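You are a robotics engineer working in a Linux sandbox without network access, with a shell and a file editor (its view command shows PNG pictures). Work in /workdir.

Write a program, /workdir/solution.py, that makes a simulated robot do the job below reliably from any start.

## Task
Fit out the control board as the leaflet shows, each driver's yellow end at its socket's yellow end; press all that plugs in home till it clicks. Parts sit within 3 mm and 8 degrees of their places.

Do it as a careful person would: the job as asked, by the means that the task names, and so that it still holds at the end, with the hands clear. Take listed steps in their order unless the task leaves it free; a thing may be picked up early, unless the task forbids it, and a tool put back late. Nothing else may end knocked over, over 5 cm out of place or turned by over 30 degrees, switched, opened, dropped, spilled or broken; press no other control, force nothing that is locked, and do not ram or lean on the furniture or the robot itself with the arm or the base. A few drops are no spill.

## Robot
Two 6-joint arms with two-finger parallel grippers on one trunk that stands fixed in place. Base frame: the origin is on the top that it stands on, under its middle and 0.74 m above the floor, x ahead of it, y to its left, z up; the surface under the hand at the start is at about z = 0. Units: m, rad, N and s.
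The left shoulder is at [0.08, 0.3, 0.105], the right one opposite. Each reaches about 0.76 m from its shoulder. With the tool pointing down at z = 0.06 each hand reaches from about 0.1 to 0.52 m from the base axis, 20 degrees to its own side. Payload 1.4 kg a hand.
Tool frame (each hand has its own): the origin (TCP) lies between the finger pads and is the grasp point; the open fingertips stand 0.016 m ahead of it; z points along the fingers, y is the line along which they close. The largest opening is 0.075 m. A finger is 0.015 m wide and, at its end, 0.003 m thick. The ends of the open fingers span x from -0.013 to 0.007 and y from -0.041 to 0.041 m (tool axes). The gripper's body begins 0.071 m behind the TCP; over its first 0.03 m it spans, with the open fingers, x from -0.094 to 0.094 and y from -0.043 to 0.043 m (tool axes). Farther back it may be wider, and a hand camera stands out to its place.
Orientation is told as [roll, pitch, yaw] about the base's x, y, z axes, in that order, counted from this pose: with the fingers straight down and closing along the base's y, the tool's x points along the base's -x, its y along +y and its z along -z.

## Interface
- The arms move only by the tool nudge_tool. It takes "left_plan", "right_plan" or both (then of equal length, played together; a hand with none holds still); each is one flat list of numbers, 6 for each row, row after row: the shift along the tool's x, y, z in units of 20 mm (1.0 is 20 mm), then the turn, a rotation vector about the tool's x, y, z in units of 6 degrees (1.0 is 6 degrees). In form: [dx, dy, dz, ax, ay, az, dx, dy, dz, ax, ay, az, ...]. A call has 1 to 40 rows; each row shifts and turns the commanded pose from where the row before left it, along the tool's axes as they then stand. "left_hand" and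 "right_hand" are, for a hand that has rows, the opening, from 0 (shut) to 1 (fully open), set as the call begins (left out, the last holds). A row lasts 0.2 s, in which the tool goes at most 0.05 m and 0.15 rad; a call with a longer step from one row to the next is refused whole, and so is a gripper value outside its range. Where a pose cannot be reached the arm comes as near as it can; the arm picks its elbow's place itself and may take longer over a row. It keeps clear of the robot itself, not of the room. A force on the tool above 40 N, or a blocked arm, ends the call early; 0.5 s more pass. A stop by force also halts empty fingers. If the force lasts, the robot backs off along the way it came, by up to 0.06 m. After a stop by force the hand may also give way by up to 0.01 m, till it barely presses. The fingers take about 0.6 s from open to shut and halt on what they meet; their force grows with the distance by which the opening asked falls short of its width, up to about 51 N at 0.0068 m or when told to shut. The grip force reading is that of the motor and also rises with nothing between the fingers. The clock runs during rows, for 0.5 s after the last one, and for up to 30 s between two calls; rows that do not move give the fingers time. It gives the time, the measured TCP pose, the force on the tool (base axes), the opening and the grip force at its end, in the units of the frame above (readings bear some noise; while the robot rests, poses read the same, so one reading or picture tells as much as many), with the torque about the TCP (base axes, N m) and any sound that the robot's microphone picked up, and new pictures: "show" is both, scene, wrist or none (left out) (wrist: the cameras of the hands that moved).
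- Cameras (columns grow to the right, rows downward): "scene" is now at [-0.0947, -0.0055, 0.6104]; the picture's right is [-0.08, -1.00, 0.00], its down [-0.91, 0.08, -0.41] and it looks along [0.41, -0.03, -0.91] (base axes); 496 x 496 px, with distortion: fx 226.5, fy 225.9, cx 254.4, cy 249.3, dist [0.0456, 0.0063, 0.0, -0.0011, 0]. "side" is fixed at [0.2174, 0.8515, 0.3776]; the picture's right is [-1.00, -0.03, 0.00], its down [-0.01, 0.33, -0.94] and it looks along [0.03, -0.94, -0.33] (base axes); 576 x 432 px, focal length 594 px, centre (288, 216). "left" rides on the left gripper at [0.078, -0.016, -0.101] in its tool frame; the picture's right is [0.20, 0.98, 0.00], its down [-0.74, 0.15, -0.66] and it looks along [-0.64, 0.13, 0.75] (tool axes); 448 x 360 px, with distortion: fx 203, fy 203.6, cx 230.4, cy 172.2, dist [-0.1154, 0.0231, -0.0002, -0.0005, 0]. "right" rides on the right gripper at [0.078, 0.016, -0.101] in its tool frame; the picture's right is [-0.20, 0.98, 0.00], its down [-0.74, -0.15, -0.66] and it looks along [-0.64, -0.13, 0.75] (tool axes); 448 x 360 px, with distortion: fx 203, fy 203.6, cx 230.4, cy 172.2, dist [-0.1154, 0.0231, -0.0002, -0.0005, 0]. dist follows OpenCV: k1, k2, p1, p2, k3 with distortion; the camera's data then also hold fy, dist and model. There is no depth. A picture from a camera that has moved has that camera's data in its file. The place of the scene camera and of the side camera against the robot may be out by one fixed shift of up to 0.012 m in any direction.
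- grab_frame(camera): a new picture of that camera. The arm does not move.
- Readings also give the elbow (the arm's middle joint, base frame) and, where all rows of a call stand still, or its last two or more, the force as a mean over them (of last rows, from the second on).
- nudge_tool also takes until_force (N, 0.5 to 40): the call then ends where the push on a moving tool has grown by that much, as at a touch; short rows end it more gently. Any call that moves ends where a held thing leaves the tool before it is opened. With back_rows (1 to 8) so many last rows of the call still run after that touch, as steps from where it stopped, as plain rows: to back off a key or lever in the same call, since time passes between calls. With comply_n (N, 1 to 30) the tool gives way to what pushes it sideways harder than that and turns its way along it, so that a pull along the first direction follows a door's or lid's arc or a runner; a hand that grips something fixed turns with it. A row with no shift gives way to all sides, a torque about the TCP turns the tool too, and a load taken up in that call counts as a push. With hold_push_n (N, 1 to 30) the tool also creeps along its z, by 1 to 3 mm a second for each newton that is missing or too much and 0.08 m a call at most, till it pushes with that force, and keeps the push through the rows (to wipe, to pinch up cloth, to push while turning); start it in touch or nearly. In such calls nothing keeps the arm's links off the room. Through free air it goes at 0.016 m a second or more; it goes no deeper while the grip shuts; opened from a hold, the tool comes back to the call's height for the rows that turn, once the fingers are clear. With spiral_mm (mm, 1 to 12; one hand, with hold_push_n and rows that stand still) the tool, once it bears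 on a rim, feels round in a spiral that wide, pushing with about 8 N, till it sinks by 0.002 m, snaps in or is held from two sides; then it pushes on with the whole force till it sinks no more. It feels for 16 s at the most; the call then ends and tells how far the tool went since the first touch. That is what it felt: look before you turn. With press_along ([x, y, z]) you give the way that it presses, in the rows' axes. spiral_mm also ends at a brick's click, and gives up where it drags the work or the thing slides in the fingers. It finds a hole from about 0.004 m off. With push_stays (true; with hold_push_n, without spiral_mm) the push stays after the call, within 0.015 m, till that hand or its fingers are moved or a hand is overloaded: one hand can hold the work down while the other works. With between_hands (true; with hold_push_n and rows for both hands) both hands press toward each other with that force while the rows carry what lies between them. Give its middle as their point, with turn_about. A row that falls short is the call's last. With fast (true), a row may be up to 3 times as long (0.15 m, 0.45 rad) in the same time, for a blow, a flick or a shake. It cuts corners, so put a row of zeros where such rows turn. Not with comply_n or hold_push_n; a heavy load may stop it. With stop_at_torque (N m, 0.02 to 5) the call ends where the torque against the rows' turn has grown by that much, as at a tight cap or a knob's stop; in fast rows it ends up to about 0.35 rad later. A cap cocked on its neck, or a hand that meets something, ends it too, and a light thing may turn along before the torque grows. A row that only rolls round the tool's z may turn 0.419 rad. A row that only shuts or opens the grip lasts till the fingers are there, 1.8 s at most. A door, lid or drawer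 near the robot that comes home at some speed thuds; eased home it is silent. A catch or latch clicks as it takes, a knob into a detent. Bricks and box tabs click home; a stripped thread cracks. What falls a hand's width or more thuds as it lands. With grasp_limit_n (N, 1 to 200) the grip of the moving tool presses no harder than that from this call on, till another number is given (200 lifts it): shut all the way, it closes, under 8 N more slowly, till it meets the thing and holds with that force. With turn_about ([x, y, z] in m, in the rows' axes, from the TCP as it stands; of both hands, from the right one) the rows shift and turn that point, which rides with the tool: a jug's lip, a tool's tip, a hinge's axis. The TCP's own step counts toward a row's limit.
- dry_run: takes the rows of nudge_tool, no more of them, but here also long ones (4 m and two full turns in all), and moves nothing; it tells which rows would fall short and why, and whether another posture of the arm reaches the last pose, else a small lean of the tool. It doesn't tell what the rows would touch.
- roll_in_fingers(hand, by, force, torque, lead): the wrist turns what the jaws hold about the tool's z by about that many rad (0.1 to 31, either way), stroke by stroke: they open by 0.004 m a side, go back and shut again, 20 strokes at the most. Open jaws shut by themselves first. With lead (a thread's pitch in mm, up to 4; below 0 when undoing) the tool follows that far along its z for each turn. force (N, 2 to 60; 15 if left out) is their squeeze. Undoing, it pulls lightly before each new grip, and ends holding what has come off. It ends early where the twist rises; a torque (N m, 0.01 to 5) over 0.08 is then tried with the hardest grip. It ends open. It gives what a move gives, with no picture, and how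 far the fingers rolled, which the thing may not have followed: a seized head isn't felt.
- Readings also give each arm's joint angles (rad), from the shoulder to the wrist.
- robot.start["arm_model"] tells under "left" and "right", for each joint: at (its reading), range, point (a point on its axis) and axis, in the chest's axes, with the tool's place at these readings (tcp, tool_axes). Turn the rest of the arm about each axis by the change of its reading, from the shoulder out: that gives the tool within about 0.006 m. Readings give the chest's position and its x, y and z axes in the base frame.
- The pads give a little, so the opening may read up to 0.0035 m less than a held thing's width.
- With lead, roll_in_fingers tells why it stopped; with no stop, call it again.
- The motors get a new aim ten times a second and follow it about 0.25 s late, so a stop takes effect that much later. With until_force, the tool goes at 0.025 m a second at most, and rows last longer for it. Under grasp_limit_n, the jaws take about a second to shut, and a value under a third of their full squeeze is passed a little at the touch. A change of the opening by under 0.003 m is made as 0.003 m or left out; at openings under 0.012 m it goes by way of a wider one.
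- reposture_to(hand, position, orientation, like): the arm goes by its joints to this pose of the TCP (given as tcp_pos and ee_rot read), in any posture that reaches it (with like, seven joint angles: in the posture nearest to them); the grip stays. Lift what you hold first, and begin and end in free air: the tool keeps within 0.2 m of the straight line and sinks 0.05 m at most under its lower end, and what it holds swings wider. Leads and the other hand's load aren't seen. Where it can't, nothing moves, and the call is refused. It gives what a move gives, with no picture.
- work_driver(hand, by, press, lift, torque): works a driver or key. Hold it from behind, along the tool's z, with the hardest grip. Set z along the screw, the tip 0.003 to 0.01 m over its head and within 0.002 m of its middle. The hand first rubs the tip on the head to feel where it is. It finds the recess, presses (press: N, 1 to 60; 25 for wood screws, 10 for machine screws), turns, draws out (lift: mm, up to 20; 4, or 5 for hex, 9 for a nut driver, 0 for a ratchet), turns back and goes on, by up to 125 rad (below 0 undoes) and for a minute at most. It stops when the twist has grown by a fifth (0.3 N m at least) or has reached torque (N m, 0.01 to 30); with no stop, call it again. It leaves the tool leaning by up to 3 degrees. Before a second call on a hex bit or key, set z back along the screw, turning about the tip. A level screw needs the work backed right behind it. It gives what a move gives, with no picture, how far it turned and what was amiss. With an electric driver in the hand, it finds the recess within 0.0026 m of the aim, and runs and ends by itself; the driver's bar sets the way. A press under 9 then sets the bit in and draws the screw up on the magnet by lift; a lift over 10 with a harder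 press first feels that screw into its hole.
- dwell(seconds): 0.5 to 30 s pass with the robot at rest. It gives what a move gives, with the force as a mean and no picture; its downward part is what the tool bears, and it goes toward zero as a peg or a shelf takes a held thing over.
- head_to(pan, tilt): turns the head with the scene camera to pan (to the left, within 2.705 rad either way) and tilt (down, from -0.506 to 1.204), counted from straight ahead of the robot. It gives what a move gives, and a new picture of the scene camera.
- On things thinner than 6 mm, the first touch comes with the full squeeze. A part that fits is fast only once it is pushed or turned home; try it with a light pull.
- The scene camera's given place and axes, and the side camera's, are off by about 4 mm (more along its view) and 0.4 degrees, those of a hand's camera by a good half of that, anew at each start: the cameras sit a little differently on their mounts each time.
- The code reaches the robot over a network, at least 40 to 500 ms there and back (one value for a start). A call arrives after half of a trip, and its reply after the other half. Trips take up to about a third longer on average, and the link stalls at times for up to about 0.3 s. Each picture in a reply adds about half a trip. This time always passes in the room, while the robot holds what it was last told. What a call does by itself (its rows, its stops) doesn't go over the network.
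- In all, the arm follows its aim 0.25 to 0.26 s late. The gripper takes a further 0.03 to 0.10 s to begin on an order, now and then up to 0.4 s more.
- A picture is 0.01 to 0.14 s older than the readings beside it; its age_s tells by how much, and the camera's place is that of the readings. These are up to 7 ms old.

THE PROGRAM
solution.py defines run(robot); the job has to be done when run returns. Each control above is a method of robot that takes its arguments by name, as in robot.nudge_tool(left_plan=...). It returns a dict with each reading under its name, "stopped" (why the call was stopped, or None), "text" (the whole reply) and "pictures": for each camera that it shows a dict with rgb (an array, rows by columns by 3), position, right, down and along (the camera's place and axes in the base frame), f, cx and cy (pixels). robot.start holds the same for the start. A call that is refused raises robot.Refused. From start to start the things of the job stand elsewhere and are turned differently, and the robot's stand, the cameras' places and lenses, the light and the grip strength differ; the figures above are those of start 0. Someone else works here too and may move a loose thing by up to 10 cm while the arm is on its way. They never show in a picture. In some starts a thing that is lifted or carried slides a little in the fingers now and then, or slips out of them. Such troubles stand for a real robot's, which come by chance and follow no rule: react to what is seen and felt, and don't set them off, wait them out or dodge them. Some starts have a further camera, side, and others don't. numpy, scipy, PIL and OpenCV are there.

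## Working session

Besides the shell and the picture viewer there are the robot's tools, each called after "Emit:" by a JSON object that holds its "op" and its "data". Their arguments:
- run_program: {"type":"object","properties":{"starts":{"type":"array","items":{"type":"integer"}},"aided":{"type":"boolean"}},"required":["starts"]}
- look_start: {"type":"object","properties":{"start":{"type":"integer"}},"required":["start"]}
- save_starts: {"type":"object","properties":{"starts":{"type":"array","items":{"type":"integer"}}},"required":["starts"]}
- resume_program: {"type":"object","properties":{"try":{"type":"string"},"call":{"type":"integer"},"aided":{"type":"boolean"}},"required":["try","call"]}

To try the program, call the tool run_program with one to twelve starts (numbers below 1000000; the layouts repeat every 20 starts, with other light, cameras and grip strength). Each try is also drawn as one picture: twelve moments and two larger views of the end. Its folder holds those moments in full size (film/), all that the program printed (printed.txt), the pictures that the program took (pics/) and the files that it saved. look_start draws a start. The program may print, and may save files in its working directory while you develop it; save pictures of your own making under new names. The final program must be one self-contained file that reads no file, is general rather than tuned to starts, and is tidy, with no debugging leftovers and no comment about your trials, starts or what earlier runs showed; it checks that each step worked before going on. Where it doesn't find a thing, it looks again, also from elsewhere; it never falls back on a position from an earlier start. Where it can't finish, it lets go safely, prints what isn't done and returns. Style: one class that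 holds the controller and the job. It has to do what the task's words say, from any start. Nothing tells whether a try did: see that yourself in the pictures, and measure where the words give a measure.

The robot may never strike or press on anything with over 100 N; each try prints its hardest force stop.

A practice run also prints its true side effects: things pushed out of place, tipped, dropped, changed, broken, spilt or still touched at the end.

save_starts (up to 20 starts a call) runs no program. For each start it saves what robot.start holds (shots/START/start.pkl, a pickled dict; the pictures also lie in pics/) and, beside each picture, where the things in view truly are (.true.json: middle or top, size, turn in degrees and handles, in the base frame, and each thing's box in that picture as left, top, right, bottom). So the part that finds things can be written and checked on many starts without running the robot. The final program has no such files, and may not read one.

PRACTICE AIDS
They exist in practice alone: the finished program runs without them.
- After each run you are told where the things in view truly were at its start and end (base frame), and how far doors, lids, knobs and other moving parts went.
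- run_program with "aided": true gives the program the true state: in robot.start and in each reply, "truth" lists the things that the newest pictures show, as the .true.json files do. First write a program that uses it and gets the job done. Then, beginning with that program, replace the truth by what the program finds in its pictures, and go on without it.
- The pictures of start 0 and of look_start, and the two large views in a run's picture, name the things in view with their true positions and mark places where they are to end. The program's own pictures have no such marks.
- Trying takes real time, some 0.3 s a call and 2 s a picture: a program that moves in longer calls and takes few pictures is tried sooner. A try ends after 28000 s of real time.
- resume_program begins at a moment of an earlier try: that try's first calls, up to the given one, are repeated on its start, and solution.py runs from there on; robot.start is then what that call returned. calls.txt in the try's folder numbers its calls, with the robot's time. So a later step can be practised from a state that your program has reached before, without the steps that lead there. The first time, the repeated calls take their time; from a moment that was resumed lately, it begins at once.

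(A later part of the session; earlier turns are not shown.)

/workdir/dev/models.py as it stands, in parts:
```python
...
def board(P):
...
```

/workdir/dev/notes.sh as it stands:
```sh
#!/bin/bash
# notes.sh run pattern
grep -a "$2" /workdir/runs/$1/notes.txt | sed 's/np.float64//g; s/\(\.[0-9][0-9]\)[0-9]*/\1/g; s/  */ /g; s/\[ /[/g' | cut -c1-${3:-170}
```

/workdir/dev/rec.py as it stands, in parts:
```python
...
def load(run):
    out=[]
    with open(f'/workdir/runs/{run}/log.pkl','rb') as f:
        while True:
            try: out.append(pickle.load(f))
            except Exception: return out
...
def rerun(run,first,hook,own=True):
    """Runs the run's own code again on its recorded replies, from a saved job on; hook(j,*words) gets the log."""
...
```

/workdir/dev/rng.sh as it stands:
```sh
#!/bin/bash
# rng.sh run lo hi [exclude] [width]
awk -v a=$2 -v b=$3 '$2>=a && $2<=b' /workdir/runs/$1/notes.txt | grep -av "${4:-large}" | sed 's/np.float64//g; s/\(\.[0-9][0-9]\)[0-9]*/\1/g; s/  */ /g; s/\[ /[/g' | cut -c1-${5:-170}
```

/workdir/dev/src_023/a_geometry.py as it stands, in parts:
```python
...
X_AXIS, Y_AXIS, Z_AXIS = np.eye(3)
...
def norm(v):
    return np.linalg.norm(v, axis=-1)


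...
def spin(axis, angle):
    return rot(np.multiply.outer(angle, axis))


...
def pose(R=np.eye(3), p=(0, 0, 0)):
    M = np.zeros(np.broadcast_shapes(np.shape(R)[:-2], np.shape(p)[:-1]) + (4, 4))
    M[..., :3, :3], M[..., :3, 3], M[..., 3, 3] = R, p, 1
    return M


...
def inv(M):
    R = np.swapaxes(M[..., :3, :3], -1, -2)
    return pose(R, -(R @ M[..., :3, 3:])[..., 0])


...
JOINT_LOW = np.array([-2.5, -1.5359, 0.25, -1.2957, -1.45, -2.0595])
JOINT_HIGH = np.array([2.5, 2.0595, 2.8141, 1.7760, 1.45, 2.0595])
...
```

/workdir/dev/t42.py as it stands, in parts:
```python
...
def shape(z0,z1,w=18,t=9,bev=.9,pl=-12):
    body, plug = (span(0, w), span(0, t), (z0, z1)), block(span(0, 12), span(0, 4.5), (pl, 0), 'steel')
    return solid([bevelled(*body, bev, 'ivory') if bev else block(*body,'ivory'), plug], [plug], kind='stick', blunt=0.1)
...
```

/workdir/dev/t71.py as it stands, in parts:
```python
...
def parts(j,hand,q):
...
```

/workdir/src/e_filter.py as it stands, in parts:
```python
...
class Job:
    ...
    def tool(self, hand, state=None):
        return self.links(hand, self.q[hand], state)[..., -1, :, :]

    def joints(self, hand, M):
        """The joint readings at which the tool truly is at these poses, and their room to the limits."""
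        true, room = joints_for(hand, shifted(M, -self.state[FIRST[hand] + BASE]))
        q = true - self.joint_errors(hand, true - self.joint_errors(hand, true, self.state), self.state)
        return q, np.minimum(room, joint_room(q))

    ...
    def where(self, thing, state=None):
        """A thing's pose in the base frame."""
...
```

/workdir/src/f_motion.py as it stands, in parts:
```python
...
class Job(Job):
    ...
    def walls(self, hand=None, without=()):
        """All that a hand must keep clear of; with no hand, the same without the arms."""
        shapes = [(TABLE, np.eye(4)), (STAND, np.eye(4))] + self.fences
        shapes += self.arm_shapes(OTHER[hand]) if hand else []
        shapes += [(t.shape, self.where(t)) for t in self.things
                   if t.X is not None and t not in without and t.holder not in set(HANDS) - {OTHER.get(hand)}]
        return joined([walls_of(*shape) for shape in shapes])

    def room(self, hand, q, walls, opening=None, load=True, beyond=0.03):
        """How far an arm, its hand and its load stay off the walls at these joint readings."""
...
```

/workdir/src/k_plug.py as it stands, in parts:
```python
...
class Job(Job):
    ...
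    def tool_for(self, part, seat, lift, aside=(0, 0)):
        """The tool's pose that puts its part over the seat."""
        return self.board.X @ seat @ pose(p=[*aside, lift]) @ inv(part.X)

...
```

```bash
cd /workdir/dev; cat rec.py; ./notes.sh 025_start97 'STEP\|SETBACK\|PLAN\|FELT\|hold\|END\|SEAT\|STOPPED\|STRAINED' 150 | sed -n '/STEP memory/,$p' | head -90
```

```text
import os; os.environ["OPENBLAS_NUM_THREADS"]="1"
import sys,pickle,time; sys.path[:0]=['/workdir/src','/workdir/dev']
import numpy as np
np.set_printoptions(precision=2,suppress=True,linewidth=200)
class Recorder:
    def __init__(s,robot):
        s.robot=robot; s.start=robot.start; s.Refused=robot.Refused; s.f=open('log.pkl','wb'); s.n=0; os.path.exists('src') or os.system('mkdir -p src; cp /workdir/src/*.py src/'); s.put('start',{},robot.start)
    def put(s,*a): pickle.dump(a,s.f); s.f.flush()
    def __getattr__(s,name):
        def call(**kw):
            r=getattr(s.robot,name)(**kw); s.n+=1; s.put(name,kw,r); return r
        return call
def load(run):
    out=[]
    with open(f'/workdir/runs/{run}/log.pkl','rb') as f:
        while True:
            try: out.append(pickle.load(f))
            except Exception: return out
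def logger(j,name='notes.txt'):
    f=open(name,'w')
    def log(*w): print('%.0f'%j.reply.get('time_s',0),getattr(j.robot,'n',0),*[np.round(x,2) if isinstance(x,(float,np.ndarray,np.floating)) else x for x in w],file=f,flush=True)
    j.log=log
def save(j,path):
    d={k:v for k,v in vars(j).items() if k not in('robot','log','lenses','lens','shown','fit')+EVENTS}; d['reply']={k:v for k,v in j.reply.items() if k!='pictures'}
    S=[(t.shape,t.shape.stencils,t.shape.grasps) for t in j.things]
    for sh,*_ in S: sh.stencils=sh.grasps=None
    pickle.dump(d,open(path,'wb'))
    for sh,st,gr in S: sh.stencils,sh.grasps=st,gr
def restore(cls,path,robot=None):
    j=cls(); vars(j).update(pickle.load(open(path,'rb'))); j.robot=robot; j.lenses={}; j.lens={}; vars(j).setdefault('shunned',[])
    for s in j.steps: vars(s).setdefault('shifts',0)
    run=os.path.dirname(path)
    with open(run+'/log.pkl','rb') as f: st=pickle.load(f)[2]
    if 'pictures' in st and hasattr(j,'view_of'):
        for h in st['pictures']:
            if h!='side': j.view_of(h,st['pictures'][h])
    return j
class Replay:
    """Feeds recorded replies back, from call number first on."""
    class Refused(Exception): pass
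    class End(BaseException): pass
    def __init__(s,run,first=0): s.L=load(run); s.start=s.L[0][2]; s.n=first
    def __getattr__(s,name):
        def call(**kw):
            s.n+=1
            if s.n>=len(s.L) or s.L[s.n][0]!=name or set(s.L[s.n][1])!=set(kw): raise Replay.End(s.n)
            return s.L[s.n][2]
        return call
def shower(j):
    """Saves a zoomed overlay for each look."""
    import cv2; from mont import overlay,zoom; from d_vision import window_of,carry,inv,crop
    os.makedirs('look',exist_ok=True)
    def shown(view,part):
        if part.X is None: return
        m=carry(inv(j.camera(view)),j.middle(part)); w=window_of(view.lens,m[None],45 if part.shape.radius<.05 else 180)
        if np.diff(w,axis=0).min()<10: return
        f=3 if part.shape.radius<.05 else 1
        im=np.hstack([zoom(np.clip(crop(view.rgb,w),0,255).astype(np.uint8),f),overlay(j,view,[part,j.board],f,w)])
        cv2.imwrite('look/%04d_%s.jpg'%(j.robot.n,view.name),im[...,::-1],[1,92])
    j.shown=shown
def events(j,path='events.pkl'):
    """Records estimator events for passive replays."""
    f=open(path,'wb')
    def wrap(name):
        inner=getattr(j,name)
        def call(*a):
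            b=[('part',j.parts.index(x)) if any(x is p for p in j.parts) else x for x in a]
            pickle.dump((j.robot.n+(name=='look'),name,b),f); f.flush(); return inner(*a)
        setattr(j,name,call)
    for name in EVENTS:
        if hasattr(j,name): wrap(name)
EVENTS=('look','attach','bear','release')
def stream(path):
    out=[]
    with open(path,'rb') as f:
        while True:
            try: out.append(pickle.load(f))
            except Exception: return out
def passive(cls,run,first,last=10**9,each=None,log=None):
    L=load(run); j=restore(cls,f'/workdir/runs/{run}/job_{first}.pkl'); E=stream(f'/workdir/runs/{run}/events.pkl'); from a_geometry import Record
    j.robot=Record(n=first); j.log=log or (lambda *a:None); j.snap=lambda h:j.view_of(h,j.reply['pictures'][h]); j.sight_board=lambda v:j.sight_large(j.board,v)
    if each: each(j)
    for n in range(first+1,min(last+1,len(L))):
        j.robot.n=n
        if L[n][0]=='nudge_tool': j.note(L[n][2])
        for m,name,a in E:
            if m==n: getattr(j,name)(*[j.parts[x[1]] if isinstance(x,tuple) and x[0]=='part' else x for x in a])
    return j
def rerun(run,first,hook,own=True):
    """Runs the run's own code again on its recorded replies, from a saved job on; hook(j,*words) gets the log."""
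    if own: sys.path.insert(0,f'/workdir/runs/{run}/src')
    import l_job,cv2; cv2.setNumThreads(1)
    j=restore(l_job.Job,f'/workdir/runs/{run}/job_{first}.pkl',Replay(run,first)); j.log=lambda *w:hook(j,*w)
    name=[l.split(None,3)[3].strip() for l in open(f'/workdir/runs/{run}/notes.txt',errors='ignore') if l.split()[1:3] in ([str(first),'STEP'],[str(first),'ACT'])][-1]
    j.reply=j.robot.L[first][2]; k=[s.name for s in j.steps].index(name)
    try:
        for s in j.steps[k:]+j.steps: j.fit(s)
    except Replay.End as e: print('replay ends',e)
    return j
1732 1047 STEP memory stick
1732 1047 PLAN memory stick 2.61 ['right', 'left'] [0.19 1.42]
1759 1068 PLAN memory stick 5.78 ['right', 'left', 'right'] [0.18 0.22 2.96]
1810 1093 PLAN memory stick 3.67 ['left', 'right', 'left'] [0.22 0.13 1.31]
1852 1117 PLAN memory stick 2.54 ['right', 'left'] [0.13 1.41]
1898 1142 PLAN memory stick 1.34 ['left'] [1.34]
1921 1151 hold right 0.63 [0.1 0.09 0.04]
1963 1184 FELT True [0.89 4.09 6.49 34.58 4.22 -10.27]
1987 1198 SEAT [1.06 4.29 1.61 46.43 16.18 -10.67] 1.95
1995 1202 END memory stick False False [1.06 4.29 1.61 46.43 16.18 -10.67]
2030 1210 SETBACK no hand can press on the stick
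2030 1211 hold left 0.61 [0.08 0.09 0.04]
2076 1241 STOPPED stopped in row 4 (left hand): the arm was blocked (hand on something outside); the commanded pose is now the measured one
2078 1243 END memory stick False True [0.85 4.09 6.52 22.01 -53.44 7.21]
2080 1244 PLAN memory stick 1.39 ['left'] [1.39]
2100 1253 SETBACK the stick is not where it was
2196 1294 SETBACK no hand can press on the stick
2196 1295 SETBACK no hand can press on the stick
2196 1296 PLAN memory stick 1.45 ['right'] [1.45]
2225 1318 PLAN memory stick 1.37 ['right'] [1.37]
2240 1326 hold left 0.67 [0.09 0.09 0.04]
2282 1357 FELT True [-1. 0.81 8.92 11.83 31.7 -14.03]
2290 1362 STOPPED stopped in row 4 (left hand): the arm was blocked (hand on something outside); the commanded pose is now the measured one
2298 1368 SEAT [3.85 1.08 1.83 33.73 80.18 42.31] 2.67
2302 1372 END memory stick False False [3.85 1.08 1.83 33.73 80.18 42.31]
2392 1410 PLAN memory stick 4.64 ['left'] [4.64]
2423 1421 SETBACK the stick is not where it was
2447 1428 PLAN memory stick 4.9 ['right', 'left', 'right'] [0.57 0.95 1.37]
2471 1441 SETBACK the right hand is held off the stick
2472 1443 PLAN memory stick 6.95 ['left', 'right'] [2.93 2.68]
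2501 1454 SETBACK the stick is not where it was
2614 1498 SETBACK the stick is not where it was
2655 1509 SETBACK the stick is not where it was
2705 1519 SETBACK the right hand falls short of its goal
2762 1553 PLAN memory stick 2.84 ['left', 'right'] [0.42 1.43]
2781 1558 SETBACK the stick is not where it was
2804 1565 PLAN memory stick 3.38 ['right', 'left'] [0.39 1.99]
2813 1569 SETBACK the stick is not where it was
2829 1574 PLAN memory stick 4.32 ['left'] [4.32]
2870 1591 SETBACK the left hand is held off the stick
2871 1593 PLAN memory stick 5.68 ['left', 'right'] [2.19 2.34]
2906 1603 SETBACK the stick is not where it was
2913 1605 STEP memory stick
2928 1610 PLAN memory stick 2.74 ['left', 'right'] [0.33 1.41]
2955 1621 SETBACK the stick is not where it was
2978 1628 PLAN memory stick 3.37 ['right', 'left'] [0.37 1.99]
2992 1632 SETBACK the stick is not where it was
```

```bash
cd /workdir/dev; ./rng.sh 025_start97 1142 1253 'large\|settle' 190 | head -120; cat looks.py
```

```text
1898 1142 PLAN memory stick 1.34 ['left'] [1.34]
1907 1144 part stick left left near True area 2228 colour -0.43 values [2.87] miss [-0.12 0.22 0.44 68.83 -3.81 2.95] odds -3.06
1913 1147 part stick left right near True area 711 colour -0.48 values [1.69] miss [5. -0.3 0.31 17.13 -13.94 -10.97] odds 4.75
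1921 1151 part stick left left near True area 2022 colour -0.17 values [3.21] miss [0.12 -0.35 -0.27 -1.22 3.79 0.8 ] odds -3.21
1921 1151 hold right 0.63 [0.1 0.09 0.04]
1938 1164 press right 4 [6.83 0.53 0.29] [2.65 1.03 0.64 1.21 -4.87 -2.46] 
1942 1168 FEEL lag 12.82 up 1.0
1944 1169 LEAN [-2.5 0. 0. ] [0. 0. -4.] at [-2.85 0.79 -2.96] [0.15 1.23 -0.02] [-2.82 -0.42 4.59] 
1945 1170 LEAN [-2.5 3.99 0. ] [0. 0. -4.] at [-2.84 1.34 -2.86] [0.15 1.23 -0.02] [-1.12 -0.22 5.29] 
1946 1171 LEAN [-2.5 7.2 0. ] [0. 0. -4.] at [-3.3 2.06 -2.36] [0.15 1.22 -0.08] [-0.61 -2.21 3.09] 
1948 1172 LEAN [-2.5 10.4 0. ] [0. 0. -4.] at [-3.69 3.07 -3.06] [0.14 1.2 -0.11] [-0.92 -0.82 4.19] 
1949 1173 LEAN [-2.5 13.61 0. ] [0. 0. -4.] at [-4.37 7.31 -3.85] [0.19 1.21 -0.18] [-0.62 -2.22 4.19] 
1950 1174 LEAN [-2.5 4.11 0. ] [0. 0. -4.] at [-3.81 6.5 -3.73] [0.22 1.24 -0.12] [1.58 2.18 3.91] 
1951 1175 LEAN [-2.5 0.9 0. ] [0. 0. -4.] at [-3.79 6.45 -3.82] [0.24 1.26 -0.12] [1.69 3.69 3.42] 
1953 1176 LEAN [-2.5 -2.3 0. ] [0. 0. -4.] at [-3.83 6.14 -3.71] [0.25 1.26 -0.04] [0.98 4.48 4.42] 
1954 1177 LEAN [-2.5 -5.51 0. ] [0. 0. -4.] at [-3.83 6.04 -3.71] [0.25 1.26 -0.04] [1.68 5.78 4.63] 
1955 1178 LEAN [-2.5 -8.71 0. ] [0. 0. -4.] at [-3.67 4.7 -3.81] [0.27 1.24 -0.02] [0.98 6.78 4.43] 
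1956 1179 LEAN [-3.67 -1.71 -0. ] [1. 0. -4.] at [-3.59 4.99 -3.7 ] [0.28 1.24 0.05] [-2.72 2.28 5. ] 
1958 1180 LEAN [-3.59 -3.71 -0. ] [1.5 0. -4. ] at [-3.06 5.27 -3.5 ] [0.26 1.26 0.05] [2.38 5.18 3.93] 
1959 1181 LEAN [-3.06 -1.71 -0. ] [2. 0. -4.] at [-2.66 5.03 -3.59] [0.28 1.26 0.06] [-2.32 1.99 3.8 ] 
1960 1182 LEAN [-2.66 -3.71 -0. ] [2.5 0. -4. ] at [1.3 4.61 -4.51] [0.29 1.21 0.16] [-5.52 1.98 4.89] 
1962 1183 LEAN [1.3 4.61 -0. ] [1. 0. -6.] at [1.26 5.34 -8.29] [0.4 0.08 -0.06] [-2.73 -1.43 6.68] 
1963 1184 FELT True [0.89 4.09 6.49 34.58 4.22 -10.27]
1966 1185 press left 8 0 [4.29 0.11 0.67 -2.58 -10.02 5.99] [5.8 1.5 -2. ]
1968 1186 press left 12 0 [5.79 0.2 0.81 -2.37 -14.98 9. ] [9.3 1.9 -3. ]
1969 1187 press left 15 0 [7.28 0.18 1.03 -5.15 -19.06 10.96] [12.7 2.2 -1.9]
1970 1188 press left 18 0 [8.48 0.47 1. -3.02 -21.96 14. ] [17.3 0.9 0.8]
1972 1189 press left 21 0 [9.37 0.83 1.05 -1.93 -23.9 16.02] [18.5 3.1 -0.8]
1977 1191 press left 8 0 [2.69 0.53 0.16 0.27 -5.95 4.02] [6.9 1.3 -0.7]
1979 1192 press left 12 0 [3.89 0.78 0.25 -0.57 -8.97 5.01] [12.1 1.9 -1.2]
1980 1193 press left 15 0 [4.88 1.04 0.2 -0.47 -10.95 7.01] [15.3 1.4 -0.7]
1982 1194 press left 18 0 [6.28 0.99 0.64 2.61 -12.8 9.1 ] [17.9 1.3 -2.1]
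1983 1195 press left 21 0 [7.38 1.29 0.53 0.8 -15.86 12.05] [21. 3.4 -4.6]
1987 1198 part stick left left near True area 1398 colour -0.13 values [3.84] miss [0.06 0.01 0.12 28.91 -6.29 1.16] odds -2.21
1987 1198 SEAT [1.06 4.29 1.61 46.43 16.18 -10.67] 1.95
1995 1202 part stick board left wide False area 1018 colour -0.54 values [2.07 2.07 2.14] miss [-3.55 1.77 -0.03 1.75 36.98 62.59] odds 1.06
1995 1202 END memory stick False False [1.06 4.29 1.61 46.43 16.18 -10.67]
2021 1209 idea [212.88 -106.93 24.84] 2 stick ivory 883 339 [0.01 0.98 -0.18]
2030 1210 SETBACK no hand can press on the stick
2030 1211 hold left 0.61 [0.08 0.09 0.04]
2050 1224 press left 4 [5.5 0.54 -1.72] [2.44 0.73 -0.54 -2.12 -3.99 6.86] 
2057 1227 part stick board right wide True area 1337 colour 0.68 values [2.98 2.92 3.28] miss [-2.02 0.47 -0.71 44.38 204.84 65.19] odds -0.2
2062 1232 part stick board right near True area 1471 colour 0.77 values [3.63] miss [-0.78 0.37 0.75 37.06 76.04 -2.86] odds -3.04
2069 1237 press right 8 0 [0.92 -2.45 -0.71 -11.36 -2.58 20.96] [6.8 0.6 -1.3]
2071 1238 press right 12 0 [2.28 -3.93 -0.06 -18.22 -2.53 33.33] [11.7 -1.1 -1.5]
2072 1239 press right 15 0 [2.92 -4.63 0.91 -26.03 -6.24 43.11] [13.8 -0.3 -2.5]
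2074 1240 press right 18 0 [4.01 -5.56 1.36 -31.26 -7.49 47.53] [17.5 -0.9 -0.3]
2076 1241 STOPPED stopped in row 4 (left hand): the arm was blocked (hand on something outside); the commanded pose is now the measured one
2076 1241 press right 21 0 [-13.03 -12.3 0.72 -49.63 71.43 42.43] [-0.9 0.8 -0.5]
2078 1243 part stick board right near True area 1293 colour 0.86 values [3.37] miss [-0.13 0.02 0.54 1.3 61.51 18.2 ] odds -3.84
2078 1243 END memory stick False True [0.85 4.09 6.52 22.01 -53.44 7.21]
2080 1244 PLAN memory stick 1.39 ['left'] [1.39]
2094 1248 part stick board left wide True area 1077 colour 0.05 values [2.86 2.32 2.86] miss [-1.56 -1.97 -0.78 16.75 1.39 3.69] odds -0.15
2094 1248 grasp left reach 0.19 room 3.5
2100 1253 part stick board left near False area 1241 colour -0.4 values [2.96] miss [0.08 0.63 -0.78 68.49 46.24 19. ] odds -2.03
2100 1253 SETBACK the stick is not where it was
import sys,glob,cv2; sys.path.insert(0,'/workdir/dev')
from mont import mont
run=sys.argv[1]; fs=[]
for a in sys.argv[2:]:
    lo,hi=(map(int,a.split('-')) if '-' in a else (int(a),int(a)))
    fs+=[f for f in sorted(glob.glob(f'/workdir/runs/{run}/look/*.jpg')) if lo<=int(f.split('/')[-1][:4])<=hi]
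mont([cv2.imread(f)[...,::-1] for f in fs],3 if len(fs)>4 else 2,'/workdir/v/looks.png',[f.split('/')[-1][:-4] for f in fs])
```

```bash
cd /workdir/dev; python3 looks.py 025_start97 1144-1253; ls /workdir/runs/025_start97/look | sed -n '/114[4-9]/,/1253/p' | tr '\n' ' '
```

```text
1144_left.jpg 1147_right.jpg 1151_left.jpg 1198_left.jpg 1202_left.jpg 1227_right.jpg 1232_right.jpg 1243_right.jpg 1248_left.jpg 1253_left.jpg 
```

View /workdir/v/looks.png

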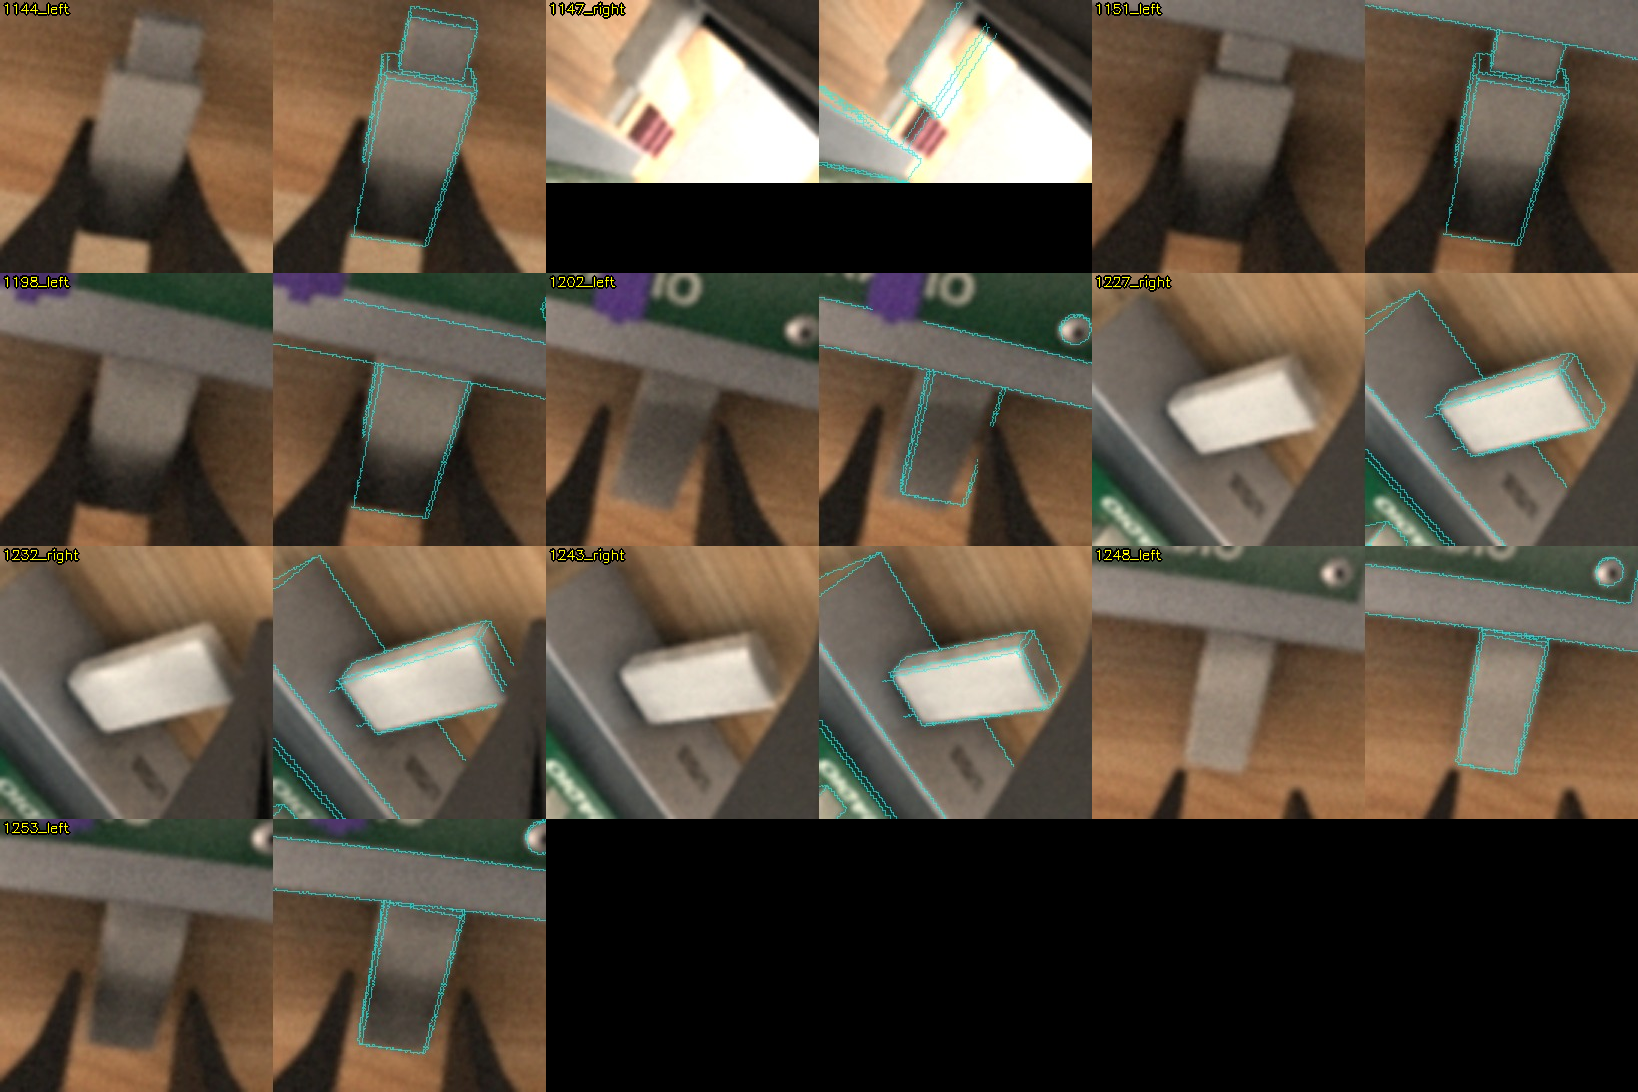

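```bash
cd /workdir/dev; cat t82.py; for r in $(ls ../runs | grep '^02[2-5]'); do echo "== $r: $(grep -a 'FEEL\|END memory\|FELT' ../runs/$r/notes.txt | sed 's/np.float64//g; s/\(\.[0-9]\)[0-9]*/\1/g; s/  */ /g; s/\[ /[/g' | awk '{ if ($3=="FEEL") printf "| up%s ", $7; else if ($3=="FELT") printf "%s %s %s %s ", $4,$5,$6,$7; else printf "END %s ", $6 }')"; done
```

```text
from rec import *
import glob
for run in sorted(glob.glob('/workdir/runs/%s*'%sys.argv[1])):
    N=[l.replace('[',' ').replace(']',' ').split() for l in open(run+'/notes.txt',errors='ignore')]; L=load(run.split('/')[-1]); step=''; out=''
    for i,w in enumerate(N):
        if len(w)>3 and w[2]=='STEP': step=w[3]
        if step!='memory' or len(w)<3: continue
        if w[2]=='FELT': out+='\n    felt %s %s:'%(w[3],' '.join(w[4:7]))
        if w[2]=='hold': out+='\n  hold %s'%w[3]
        if w[2]=='press' and float(w[4])>4:
            r=L[int(w[1])][2]; h=w[3]; o='left' if h=='right' else 'right'
            out+=' %s(%.0f/%.0f)%s'%(w[4],np.linalg.norm(r[h+'_contact_force']),np.linalg.norm(r[o+'_contact_force']),'*' if r.get('heard') else '')
        if w[2]=='SEAT': out+=' rise %s'%w[-1]
        if w[2]=='END': out+=' END'
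    print(run[-2:],out)
== 022_start21: 
== 022_start24: END True 
== 022_start25: END True 
== 022_start27: 
== 022_start29: 
== 022_start30: 
== 022_start32: 
== 022_start33: 
== 022_start35: 
== 022_start37: END True 
== 022_start38: 
== 022_start39: 
== 023_start41: END True 
== 023_start42: END True 
== 023_start43: 
== 023_start46: 
== 023_start47: END True 
== 023_start48: END True 
== 023_start49: END True 
== 023_start50: END False END False 
== 023_start51: END False END False END False 
== 023_start53: END False END True 
== 023_start54: END True 
== 023_start56: END True 
== 024_start41: | up1.0 [-1.3 1.9 -5.3 ] END True 
== 024_start43: | up1.0 [4.2 -6.6 -2.5]  | up1.0 [1.1 5.9 -4.1]  END True 
== 024_start48: | up1.0 [-0.9 6.3 -6.0]  END False END False | up1.0 [1.3 -0.6 -2.4]  | up1.0 [1.4 -0.7 -2.2]  | up1.0 [-0.2 -0.0 -3.1]  
== 024_start50: | up1.0 [0.7 3.6 -4.6]  END True 
== 024_start51: | up-1.0 [-1.6 -3.2 -5.3]  END True 
== 024_start56: | up1.0 [-0.3 1.1 -2.8]  END False 
== 024_start60: | up-1.0 [4.0 -0.2 -0.5]  END True 
== 024_start64: | up1.0 [-0.6 0.4 -5.1]  END True 
== 024_start65: | up-1.0 [-0.5 -1.3 -4.0]  END True 
== 024_start72: | up1.0 [1.1 0.6 -4.3]  END True 
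== 024_start75: | up-1.0 [0.3 -1.6 -3.8]  END True 
== 024_start77: | up1.0 [0.3 1.4 -1.5 ] | up1.0 [-0.0 0.3 -3.8]  | up1.0 [-0.3 0.5 -3.7]  END True 
== 025_start80: | up-1.0 True [0.7 -3.0 8.5 END True 
== 025_start83: | up1.0 True [-0.7 5.9 7.9 | up1.0 True [-1.4 6.2 8.5 | up1.0 True [11.8 -4.0 -17.4 | up-1.0 True [-0.2 -4.0 4.5 END True 
== 025_start84: | up1.0 True [-0.8 4.7 8.1 END True 
== 025_start85: | up1.0 True [0.5 1.0 7.8 END True 
== 025_start86: 
== 025_start90: | up-1.0 True [-0.7 -2.2 5.7 END True 
== 025_start91: | up-1.0 True [0.5 -1.6 7.8 END False END True 
== 025_start92: 
== 025_start95: | up-1.0 True [0.3 -1.9 6.9 END True 
== 025_start97: | up1.0 True [0.8 4.0 6.4 END False END False | up1.0 True [-1. 0.8 8.9 END False 
== 025_start98: | up-1.0 True [-0.6 -0.0 8.9 END True 
== 025_start99: | up1.0 True [-1.5 0.8 8.0 END True 
```

```bash
cd /workdir; ls runs/025_start97 | head -30; ls runs/025_start97/film | head -30; python3 - <<'E'
import json,glob
f=sorted(glob.glob('/workdir/shots/*/pics/*scene*.true.json'))[:20]
for g in f:
    d=json.load(open(g))
    t=d if isinstance(d,list) else d.get('things',d)
    for x in t:
        if 'stick' in json.dumps(x).lower(): print(g.split('/')[3],json.dumps(x)[:400])
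E
```

```text
calls.txt
events.pkl
film
film.png
job_0.pkl
job_1047.pkl
job_1605.pkl
job_173.pkl
job_292.pkl
job_384.pkl
job_487.pkl
job_574.pkl
job_694.pkl
job_801.pkl
job_900.pkl
job_980.pkl
job_end.pkl
log.pkl
look
notes.txt
pics
printed.txt
solution.py
src
00_0s.png
01_183s.png
02_896s.png
03_1639s.png
04_2207s.png
05_2472s.png
06_2616s.png
07_2782s.png
08_2818s.png
09_2907s.png
10_2961s.png
11_3002s.png
0 {"name": "memory stick", "centre": [0.237, -0.385, 0.02], "size": [0.018, 0.009, 0.052], "yaw": -90.0, "tilt": 90, "foot_top_z": [0.015, 0.024], "box": [371, 211, 377, 222]}
1 {"name": "memory stick", "centre": [0.337, -0.382, 0.02], "size": [0.018, 0.009, 0.052], "yaw": -89.0, "tilt": 90, "foot_top_z": [0.015, 0.024], "box": [338, 240, 348, 252]}
10 {"name": "memory stick", "centre": [0.287, -0.385, 0.02], "size": [0.018, 0.009, 0.052], "yaw": -90.0, "tilt": 90, "foot_top_z": [0.015, 0.024], "box": [369, 243, 379, 258]}
11 {"name": "memory stick", "centre": [0.34, -0.468, 0.02], "size": [0.018, 0.009, 0.052], "yaw": -95.0, "tilt": 90, "foot_top_z": [0.015, 0.024]}
12 {"name": "memory stick", "centre": [0.298, -0.441, 0.02], "size": [0.018, 0.009, 0.052], "yaw": -96.0, "tilt": 90, "foot_top_z": [0.015, 0.024]}
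13 {"name": "memory stick", "centre": [0.349, -0.297, 0.02], "size": [0.018, 0.009, 0.052], "yaw": -86.0, "tilt": 90, "foot_top_z": [0.015, 0.024], "box": [372, 231, 382, 246]}
14 {"name": "memory stick", "centre": [0.287, -0.335, 0.02], "size": [0.018, 0.009, 0.052], "yaw": -90.0, "tilt": 90, "foot_top_z": [0.015, 0.024], "box": [372, 252, 383, 269]}
15 {"name": "memory stick", "centre": [0.336, -0.342, 0.02], "size": [0.018, 0.009, 0.052], "yaw": -88.0, "tilt": 90, "foot_top_z": [0.015, 0.024], "box": [378, 224, 389, 241]}
16 {"name": "memory stick", "centre": [0.239, -0.304, 0.02], "size": [0.018, 0.009, 0.052], "yaw": -91.0, "tilt": 90, "foot_top_z": [0.015, 0.024], "box": [355, 285, 363, 301]}
17 {"name": "memory stick", "centre": [0.233, -0.413, 0.02], "size": [0.018, 0.009, 0.052], "yaw": -96.0, "tilt": 90, "foot_top_z": [0.015, 0.024]}
18 {"name": "memory stick", "centre": [0.337, -0.285, 0.02], "size": [0.018, 0.009, 0.052], "yaw": -90.0, "tilt": 90, "foot_top_z": [0.015, 0.024], "box": [386, 298, 397, 317]}
19 {"name": "memory stick", "centre": [0.237, -0.435, 0.02], "size": [0.018, 0.009, 0.052], "yaw": -90.0, "tilt": 90, "foot_top_z": [0.015, 0.024]}
2 {"name": "memory stick", "centre": [0.279, -0.346, 0.02], "size": [0.018, 0.009, 0.052], "yaw": -106.0, "tilt": 90, "foot_top_z": [0.015, 0.024], "box": [362, 217, 369, 234]}
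3 {"name": "memory stick", "centre": [0.337, -0.235, 0.02], "size": [0.018, 0.009, 0.052], "yaw": -90.0, "tilt": 90, "foot_top_z": [0.015, 0.024], "box": [362, 285, 370, 301]}
4 {"name": "memory stick", "centre": [0.246, -0.343, 0.02], "size": [0.018, 0.009, 0.052], "yaw": -89.0, "tilt": 90, "foot_top_z": [0.015, 0.024], "box": [361, 261, 370, 276]}
5 {"name": "memory stick", "centre": [0.286, -0.343, 0.02], "size": [0.018, 0.009, 0.052], "yaw": -88.0, "tilt": 90, "foot_top_z": [0.015, 0.024], "box": [349, 256, 358, 269]}
6 {"name": "memory stick", "centre": [0.237, -0.285, 0.02], "size": [0.018, 0.009, 0.052], "yaw": -90.0, "tilt": 90, "foot_top_z": [0.015, 0.024], "box": [375, 279, 384, 297]}
7 {"name": "memory stick", "centre": [0.345, -0.384, 0.02], "size": [0.018, 0.009, 0.052], "yaw": -89.0, "tilt": 90, "foot_top_z": [0.015, 0.024], "box": [345, 228, 353, 239]}
8 {"name": "memory stick", "centre": [0.331, -0.325, 0.02], "size": [0.018, 0.009, 0.052], "yaw": -87.0, "tilt": 90, "foot_top_z": [0.015, 0.024], "box": [359, 256, 369, 270]}
9 {"name": "memory stick", "centre": [0.293, -0.225, 0.02], "size": [0.018, 0.009, 0.052], "yaw": -88.0, "tilt": 90, "foot_top_z": [0.015, 0.024], "box": [344, 285, 353, 301]}
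```

```bash
cd /workdir/dev; cat > t84.py <<'E'
from rec import *
run=sys.argv[1]; first=int(sys.argv[2])
class Done(BaseException): pass
n=[0]
def hook(j,*w):
    if w[0]=='hold':
        from l_job import pose,spin,Y_AXIS,Z_AXIS,inv,JOINT_LOW,JOINT_HIGH
        p=j.parts[10]; h=p.holder
        seat=min(j.steps[10].seat@np.array(p.shape.twins),key=lambda s:np.linalg.norm((inv(j.board.X@s)@j.where(p))[:3,:3]-np.eye(3)))
        for sk in (0,0.12,-0.12):
            for lift in (0,0.012):
                q,reach=j.joints(h,j.tool_for(p,seat@pose(spin(Y_AXIS,sk),[-0.0025*np.sign(sk),0,0]),lift))
                print(j.robot.n,h,sk,lift,'reach %.2f'%reach,'room %.1f'%(1e3*j.room(h,q,j.walls(None,[p]),load=False)),q)
        print('tool z',j.tool(h)[:3,2],'seat z',(j.board.X@seat)[:3,2], j.tool(h)[:3,3])
        n[0]+=1
        if n[0]>4: raise Done
try: rerun(run,first,hook)
except Done: pass
print(JOINT_LOW if 0 else '')
E
time python3 t84.py 025_start92 1043; grep -n 'JOINT_LOW\|JOINT_STIFF' ../src/a_geometry.py; grep -a STOPPED ../runs/025*/notes.txt | cut -c1-140
```

```text
the left hand is held off the stick
the left hand has no room to take the stick
1152 right 0 0 reach 0.78 room 1.4 [0.73 0.66 1.1  1.   0.36 0.69]
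1152 right 0 0.012 reach 0.76 room 3.3 [0.71 0.7  1.04 1.01 0.35 0.67]
1152 right 0.12 0 reach 0.85 room -5.6 [0.71 0.63 1.15 0.93 0.3  0.56]
1152 right 0.12 0.012 reach 0.82 room -3.2 [0.7  0.67 1.09 0.95 0.29 0.55]
1152 right -0.12 0 reach 0.70 room -3.2 [0.73 0.7  1.03 1.08 0.41 0.82]
1152 right -0.12 0.012 reach 0.69 room 4.2 [0.72 0.73 0.98 1.09 0.4  0.8 ]
tool z [ 0.53 -0.01 -0.85] seat z [ 1.   -0.02 -0.  ] [0.46 0.01 0.04]
the stick sits askew in the fingers
1178 right 0 0 reach 0.78 room 1.4 [0.73 0.66 1.1  1.   0.36 0.69]
1178 right 0 0.012 reach 0.76 room 3.3 [0.71 0.7  1.04 1.01 0.35 0.67]
1178 right 0.12 0 reach 0.85 room -5.4 [0.72 0.63 1.15 0.93 0.3  0.56]
1178 right 0.12 0.012 reach 0.83 room -3.3 [0.7  0.67 1.09 0.95 0.29 0.55]
1178 right -0.12 0 reach 0.70 room -3.1 [0.74 0.69 1.04 1.08 0.41 0.82]
1178 right -0.12 0.012 reach 0.69 room 4.1 [0.72 0.73 0.98 1.09 0.4  0.8 ]
tool z [ 0.53 -0.02 -0.85] seat z [ 1.   -0.02 -0.  ] [0.46 0.01 0.03]
the stick sits askew in the fingers
1231 right 0 0 reach 0.66 room 2.7 [0.7  0.74 0.94 1.12 0.3  0.68]
1231 right 0 0.012 reach 0.62 room 7.2 [0.68 0.79 0.87 1.15 0.29 0.67]
1231 right 0.12 0 reach 0.71 room -4.0 [0.69 0.72 0.99 1.06 0.25 0.56]
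1231 right 0.12 0.012 reach 0.66 room 1.9 [0.68 0.77 0.91 1.09 0.24 0.55]
1231 right -0.12 0 reach 0.59 room 3.3 [0.7  0.77 0.89 1.19 0.34 0.81]
1231 right -0.12 0.012 reach 0.57 room 15.2 [0.68 0.81 0.83 1.21 0.34 0.79]
tool z [ 0.47 -0.02 -0.88] seat z [ 1.   -0.02 -0.  ] [0.47 0.01 0.03]
the stick sits askew in the fingers
1260 right 0 0 reach 0.65 room 2.5 [0.7  0.75 0.94 1.13 0.3  0.68]
1260 right 0 0.012 reach 0.61 room 7.4 [0.68 0.79 0.86 1.15 0.29 0.67]
1260 right 0.12 0 reach 0.70 room -3.9 [0.69 0.73 0.98 1.07 0.25 0.56]
1260 right 0.12 0.012 reach 0.65 room 2.2 [0.68 0.77 0.9  1.1  0.25 0.55]
1260 right -0.12 0 reach 0.58 room 3.5 [0.7  0.78 0.88 1.19 0.34 0.81]
1260 right -0.12 0.012 reach 0.56 room 15.4 [0.68 0.81 0.82 1.22 0.34 0.79]
tool z [ 0.47 -0.01 -0.88] seat z [ 1.   -0.02 -0.  ] [0.47 0.01 0.03]
the left hand finds no clear way
the left hand has missed the stick
1405 right 0 0 reach 0.72 room 3.0 [0.71 0.7  1.03 1.06 0.31 0.69]
1405 right 0 0.012 reach 0.70 room 4.2 [0.69 0.74 0.96 1.08 0.31 0.67]
1405 right 0.12 0 reach 0.65 room -2.6 [0.71 0.73 0.97 1.13 0.36 0.81]
1405 right 0.12 0.012 reach 0.63 room 9.0 [0.69 0.77 0.91 1.14 0.36 0.79]
1405 right -0.12 0 reach 0.78 room -7.8 [0.7  0.68 1.07 1.   0.26 0.56]
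1405 right -0.12 0.012 reach 0.75 room 1.9 [0.68 0.72 1.   1.02 0.26 0.55]
tool z [ 0.49 -0.01 -0.87] seat z [ 1.   -0.02 -0.  ] [0.46 0.01 0.03]

128:JOINT_LOW = np.array([-2.5, -1.5359, 0.25, -1.2957, -1.45, -2.0595])
130:JOINT_STIFFNESS = np.array([80, 80, 80, 10, 10, 10])
184:    return np.cross(axes, point[..., None, :] - frames[..., 3]) @ force / JOINT_STIFFNESS
188:    return np.minimum(q - JOINT_LOW, JOINT_HIGH - q).min(-1)
../runs/025_start83/notes.txt:1720 1052 STOPPED stopped in row 5 (right hand): the arm was blocked; the commanded pose is now the measured o
../runs/025_start91/notes.txt:1847 1096 STOPPED stopped in row 5 (left hand): the arm was blocked; the commanded pose is now the measured on
../runs/025_start91/notes.txt:1857 1101 STOPPED stopped in row 5 (left hand): the arm was blocked; the commanded pose is now the measured on
../runs/025_start97/notes.txt:2076 1241 STOPPED stopped in row 4 (left hand): the arm was blocked (hand on something outside); the commanded
../runs/025_start97/notes.txt:2290 1362 STOPPED stopped in row 4 (left hand): the arm was blocked (hand on something outside); the commanded
real	1m53.827s
user	1m50.728s
sys	0m0.405s
```

```bash
cd /workdir/dev; for r in $(ls ../runs | grep '^02[3-5]'); do grep -a 'part \(stick\|relay\) \(None\|board\).* False' ../runs/$r/notes.txt | sed "s/^/$r /" | sed 's/np.float64//g; s/\(\.[0-9][0-9]\)[0-9]*/\1/g; s/  */ /g; s/\[ /[/g' | cut -c1-150; done; echo; cat ../runs/025*/notes.txt | grep -a 'part stick \(None\|board\).* True' | sed 's/\[/ /g; s/\]/ /g' | awk '{print $12, $14}' | sort -n | awk '{printf "%.2f/%.1f ", $1,$2}'; sed -n '/^def trace/,/^def /p' ../src/d_vision.py; sed -n '/^def merit/,/^def /p' ../src/d_vision.py;  sed -n '/^def evidence/,/^def /p' ../src/d_vision.py
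```

```text
023_start41 1872 1114 part stick None right near False area 1709 colour 0.1 values [2.23] miss [-0.1 0.02 0.11 23.89 2.38 -12.82] odds -4.03
023_start50 1682 1048 part stick board left wide False area 1372 colour -0.42 values [2.95 3.02] miss [-3.97 -3.09 10.74 -54.25 10.6 -62.06] odds 1.49
023_start51 2316 1640 part stick board left wide False area 1346 colour 0.2 values [1.52 1.69] miss [2.45 0.6 1.08 186.87 -25.76 24.03] odds 2.81
023_start51 2406 1680 part stick None right near False area 1451 colour -0.39 values [3.11] miss [-0.32 -0.05 0.08 51.72 -15.74 -5.9 ] odds -5.75
023_start51 2442 1689 part stick None left near False area 1110 colour -0.29 values [3.38] miss [0.78 1.11 1.2 57.52 -2.49 12.35] odds -2.2
024_start56 606 291 part stick board left near False area 753 colour -0.54 values [3.01] miss [0.14 1.17 0.99 -19.44 31.91 -7.26] odds -1.19
024_start56 653 308 part stick None left wide False area 648 colour -0.35 values [2.97 2.98] miss [-1.05 -1.6 -11.5 -39.33 8.9 5.46] odds 1.15
025_start91 1902 1127 part stick board left near False area 673 colour -0.03 values [2.68] miss [-0.03 1.57 0.22 -22.51 60.89 52.18] odds -1.22
025_start91 1907 1132 part stick board left near False area 757 colour -0.13 values [2.68] miss [-0.18 1. 0.49 -45.7 73.56 36.71] odds -1.84
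025_start97 1995 1202 part stick board left wide False area 1018 colour -0.54 values [2.07 2.07 2.14] miss [-3.55 1.77 -0.03 1.75 36.98 62.59] odds 1.
025_start97 2100 1253 part stick board left near False area 1241 colour -0.4 values [2.96] miss [0.08 0.63 -0.78 68.49 46.24 19. ] odds -2.03
025_start97 2302 1372 part stick board right near False area 1310 colour 0.3 values [1.1] miss [-0.93 2.18 1.25 18.01 12.21 -46.91] odds 0.14
025_start97 2423 1421 part stick None left wide False area 1736 colour -0.3 values [2.57 2.6 2.74] miss [0.15 0.69 -1. 7.65 19.76 8.56] odds -3.66
025_start97 2501 1454 part stick None left near False area 1888 colour -0.39 values [2.97] miss [0.24 0.87 -0.14 23.36 8.16 -0.79] odds -3.52
025_start97 2614 1498 part stick None right near False area 1291 colour 0.01 values [2.37] miss [-0.08 0.54 0.3 22.01 -16.11 17.56] odds -3.71
025_start97 2655 1509 part stick None left wide False area 817 colour -0.99 values [2.58 2.59] miss [-0.1 2.52 2.09 13.77 -19.82 -8.76] odds -1.51
025_start97 2781 1558 part stick None left wide False area 1348 colour -0.01 values [2.55 2.57 2.64] miss [1.76 3.56 2.53 58.7 -14.01 -6.55] odds -0.7
025_start97 2813 1569 part stick None right near False area 1492 colour -0.41 values [2.9] miss [0.59 1.76 1.79 51.94 -3.37 -13.08] odds -1.8
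025_start97 2906 1603 part stick None left wide False area 1624 colour -0.72 values [2.01 2.32 2.36] miss [-4.6 -1.85 -1.16 88.52 62.36 19.88] odds 4.
025_start97 2955 1621 part stick None left near False area 1696 colour -0.5 values [2.74] miss [0.3 -0.4 -0.72 72.32 57.12 16.36] odds -3.45
025_start97 2992 1632 part stick None right near False area 1523 colour -0.37 values [2.83] miss [-0.39 2.09 1.85 61.33 -10.13 -5.78] odds -1.71

0.05/2.9 0.16/3.0 0.32/2.6 0.39/2.9 0.39/2.9 0.40/2.9 0.60/2.2 0.62/2.6 0.68/3.0 0.69/2.3 0.72/2.7 0.76/2.8 0.77/2.8 0.77/3.6 0.81/2.4 0.83/2.2 0.86/2.8 0.86/3.4 0.88/2.4 0.88/2.8 0.89/2.0 0.90/1.9 0.90/2.2 0.90/3.0 0.91/2.2 0.91/2.7 0.92/2.0 0.93/2.4 0.95/2.6 0.99/2.0 0.99/2.6 0.99/3.0 1.02/2.9 1.03/2.8 1.06/2.5 1.06/2.5 1.06/2.9 1.08/2.7 1.11/2.7 1.12/2.6 1.12/2.8 1.12/3.1 1.13/2.0 1.13/2.5 1.16/2.5 1.16/2.8 1.17/3.3 1.18/3.1 1.20/2.0 1.20/3.0 1.20/3.6 1.24/2.4 1.27/3.2 1.29/2.5 1.30/2.4 1.30/2.7 1.30/3.1 1.35/2.9 1.38/2.4 1.38/2.8 1.44/2.8 1.44/3.0 1.46/3.0 1.47/2.9 1.48/2.3 1.56/3.6 1.58/2.7 def trace(view, shape, others, belief, rng):
    """The pose within the belief at which a shape's outline lies best on the picture's edges, whatever its shading."""
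    look, firmness, best, cov = traits(view.rgb), np.linalg.inv(belief.cov), np.zeros(6), 2 * belief.cov
    for soft, count in ((1.5, 2400), (1.0, 1200), (0.6, 1000), (0.4, 800), (0.4, 800)):
        points, normals = outline(view.lens, shape, twist(best, belief.pivot) @ belief.X, others)
        length = len(points) / 2
        if length < 20:
            return None
        points, normals = points[::len(points) // 150 + 1], normals[::len(points) // 150 + 1]
        tries = np.r_[[best], rng.multivariate_normal(best, cov, count, method='eigh')]
        px = pixels(view.lens, carry(twist(tries, belief.pivot) @ belief.X, points)).astype(F32)
        slope = sum(cv2.remap(slope, px, None, cv2.INTER_LINEAR) * n[:, None]
                    for slope, n in zip(np.gradient(blur(look, soft), axis=(1, 0)), normals.T.astype(F32)))
        strength = np.log1p((slope * slope).sum(-1) / 4)
        score = strength.mean(1) - 0.01 * (tries @ firmness * tries).sum(1)
        top = np.argsort(-score)[:count // 40]
        best = tries[top[0]]
        cov = (tries[top] - best).T @ (tries[top] - best) / len(top) + belief.cov / 500
    X = twist(tries[top[:5]].mean(0), belief.pivot) @ belief.X
    J = np.einsum('ni,nij->nj', normals, flow(view.lens, carry(X, points), belief.pivot)[1])
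    weight = np.minimum(strength[top[0]] / 4, 1) ** 2 / len(points) / (0.15 ** 2 + 4 / length)
    return Record(X=X, score=score[top[0]] - 0.012 * best @ firmness @ best, length=length, info=J.T * weight @ J, pull=np.zeros(6))


def peak_offset(before, at, after):
def merit(view, shape, X, others, grounds, reach=0):
    """The best shift of a shape in the picture within reach, the evidence for it, and the pixels it covers."""
    window = window_of(view.lens, carry(X, shape.verts), 2)
    if np.diff(window, axis=0).min() < 4:
        return X, 0, 0
    masks = halved(shape.named[render(view.lens, window, shape, X, others)[0]])
    wide = window + [[-reach], [reach]]
    inside = np.clip(wide, 0, view.lens.size)
    signs = evidence(crop(view.rgb, inside), shape.names, grounds) * crop(view.open, inside)[..., None]
    signs = np.pad(signs, [*abs(wide - inside).T[::-1], (0, 0)])
    match = sum(cv2.matchTemplate(signs[..., k], masks[..., k], cv2.TM_CCORR) for k in range(masks.shape[-1]))
    j, i = np.unravel_index(match.argmax(), match.shape)
    middle = carry(X, shape.middle)
    ray = rays_of(view.lens, pixels(view.lens, middle) + (i - reach, j - reach))
    return shifted(X, unit(ray) * norm(middle) - middle), float(match[j, i]), float(masks.sum())


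PLAN_CELL, PLAN_LOW, PLAN_HIGH = 0.003, np.array([0, -0.7]), np.array([0.8, 0.7])


def plan_pixels(view, camera, height):
def evidence(rgb, paints, grounds):
    """How much each pixel speaks for each paint rather than for one of the background colours."""
    look = traits(rgb)
    ground = np.min([unlikeness(look, colour, 0.8) for colour in grounds], 0)
    signs = np.stack([ground - unlikeness(look, PAINT[paint], 0.2) for paint in paints], -1)
    if 'steel' in paints:  # It mirrors the other paints.
        steel = signs[..., paints.index('steel')]
        np.maximum(steel, signs.max(-1) - 0.4, out=steel)
    return signs


def grounds_round(view, spot, radius):
```

```bash
cd /workdir/dev; python3 looks.py 025_start97 1372 1421 1454 1498 1509 1558 1569 1603 1621 1632
```

```text
(no output)
```

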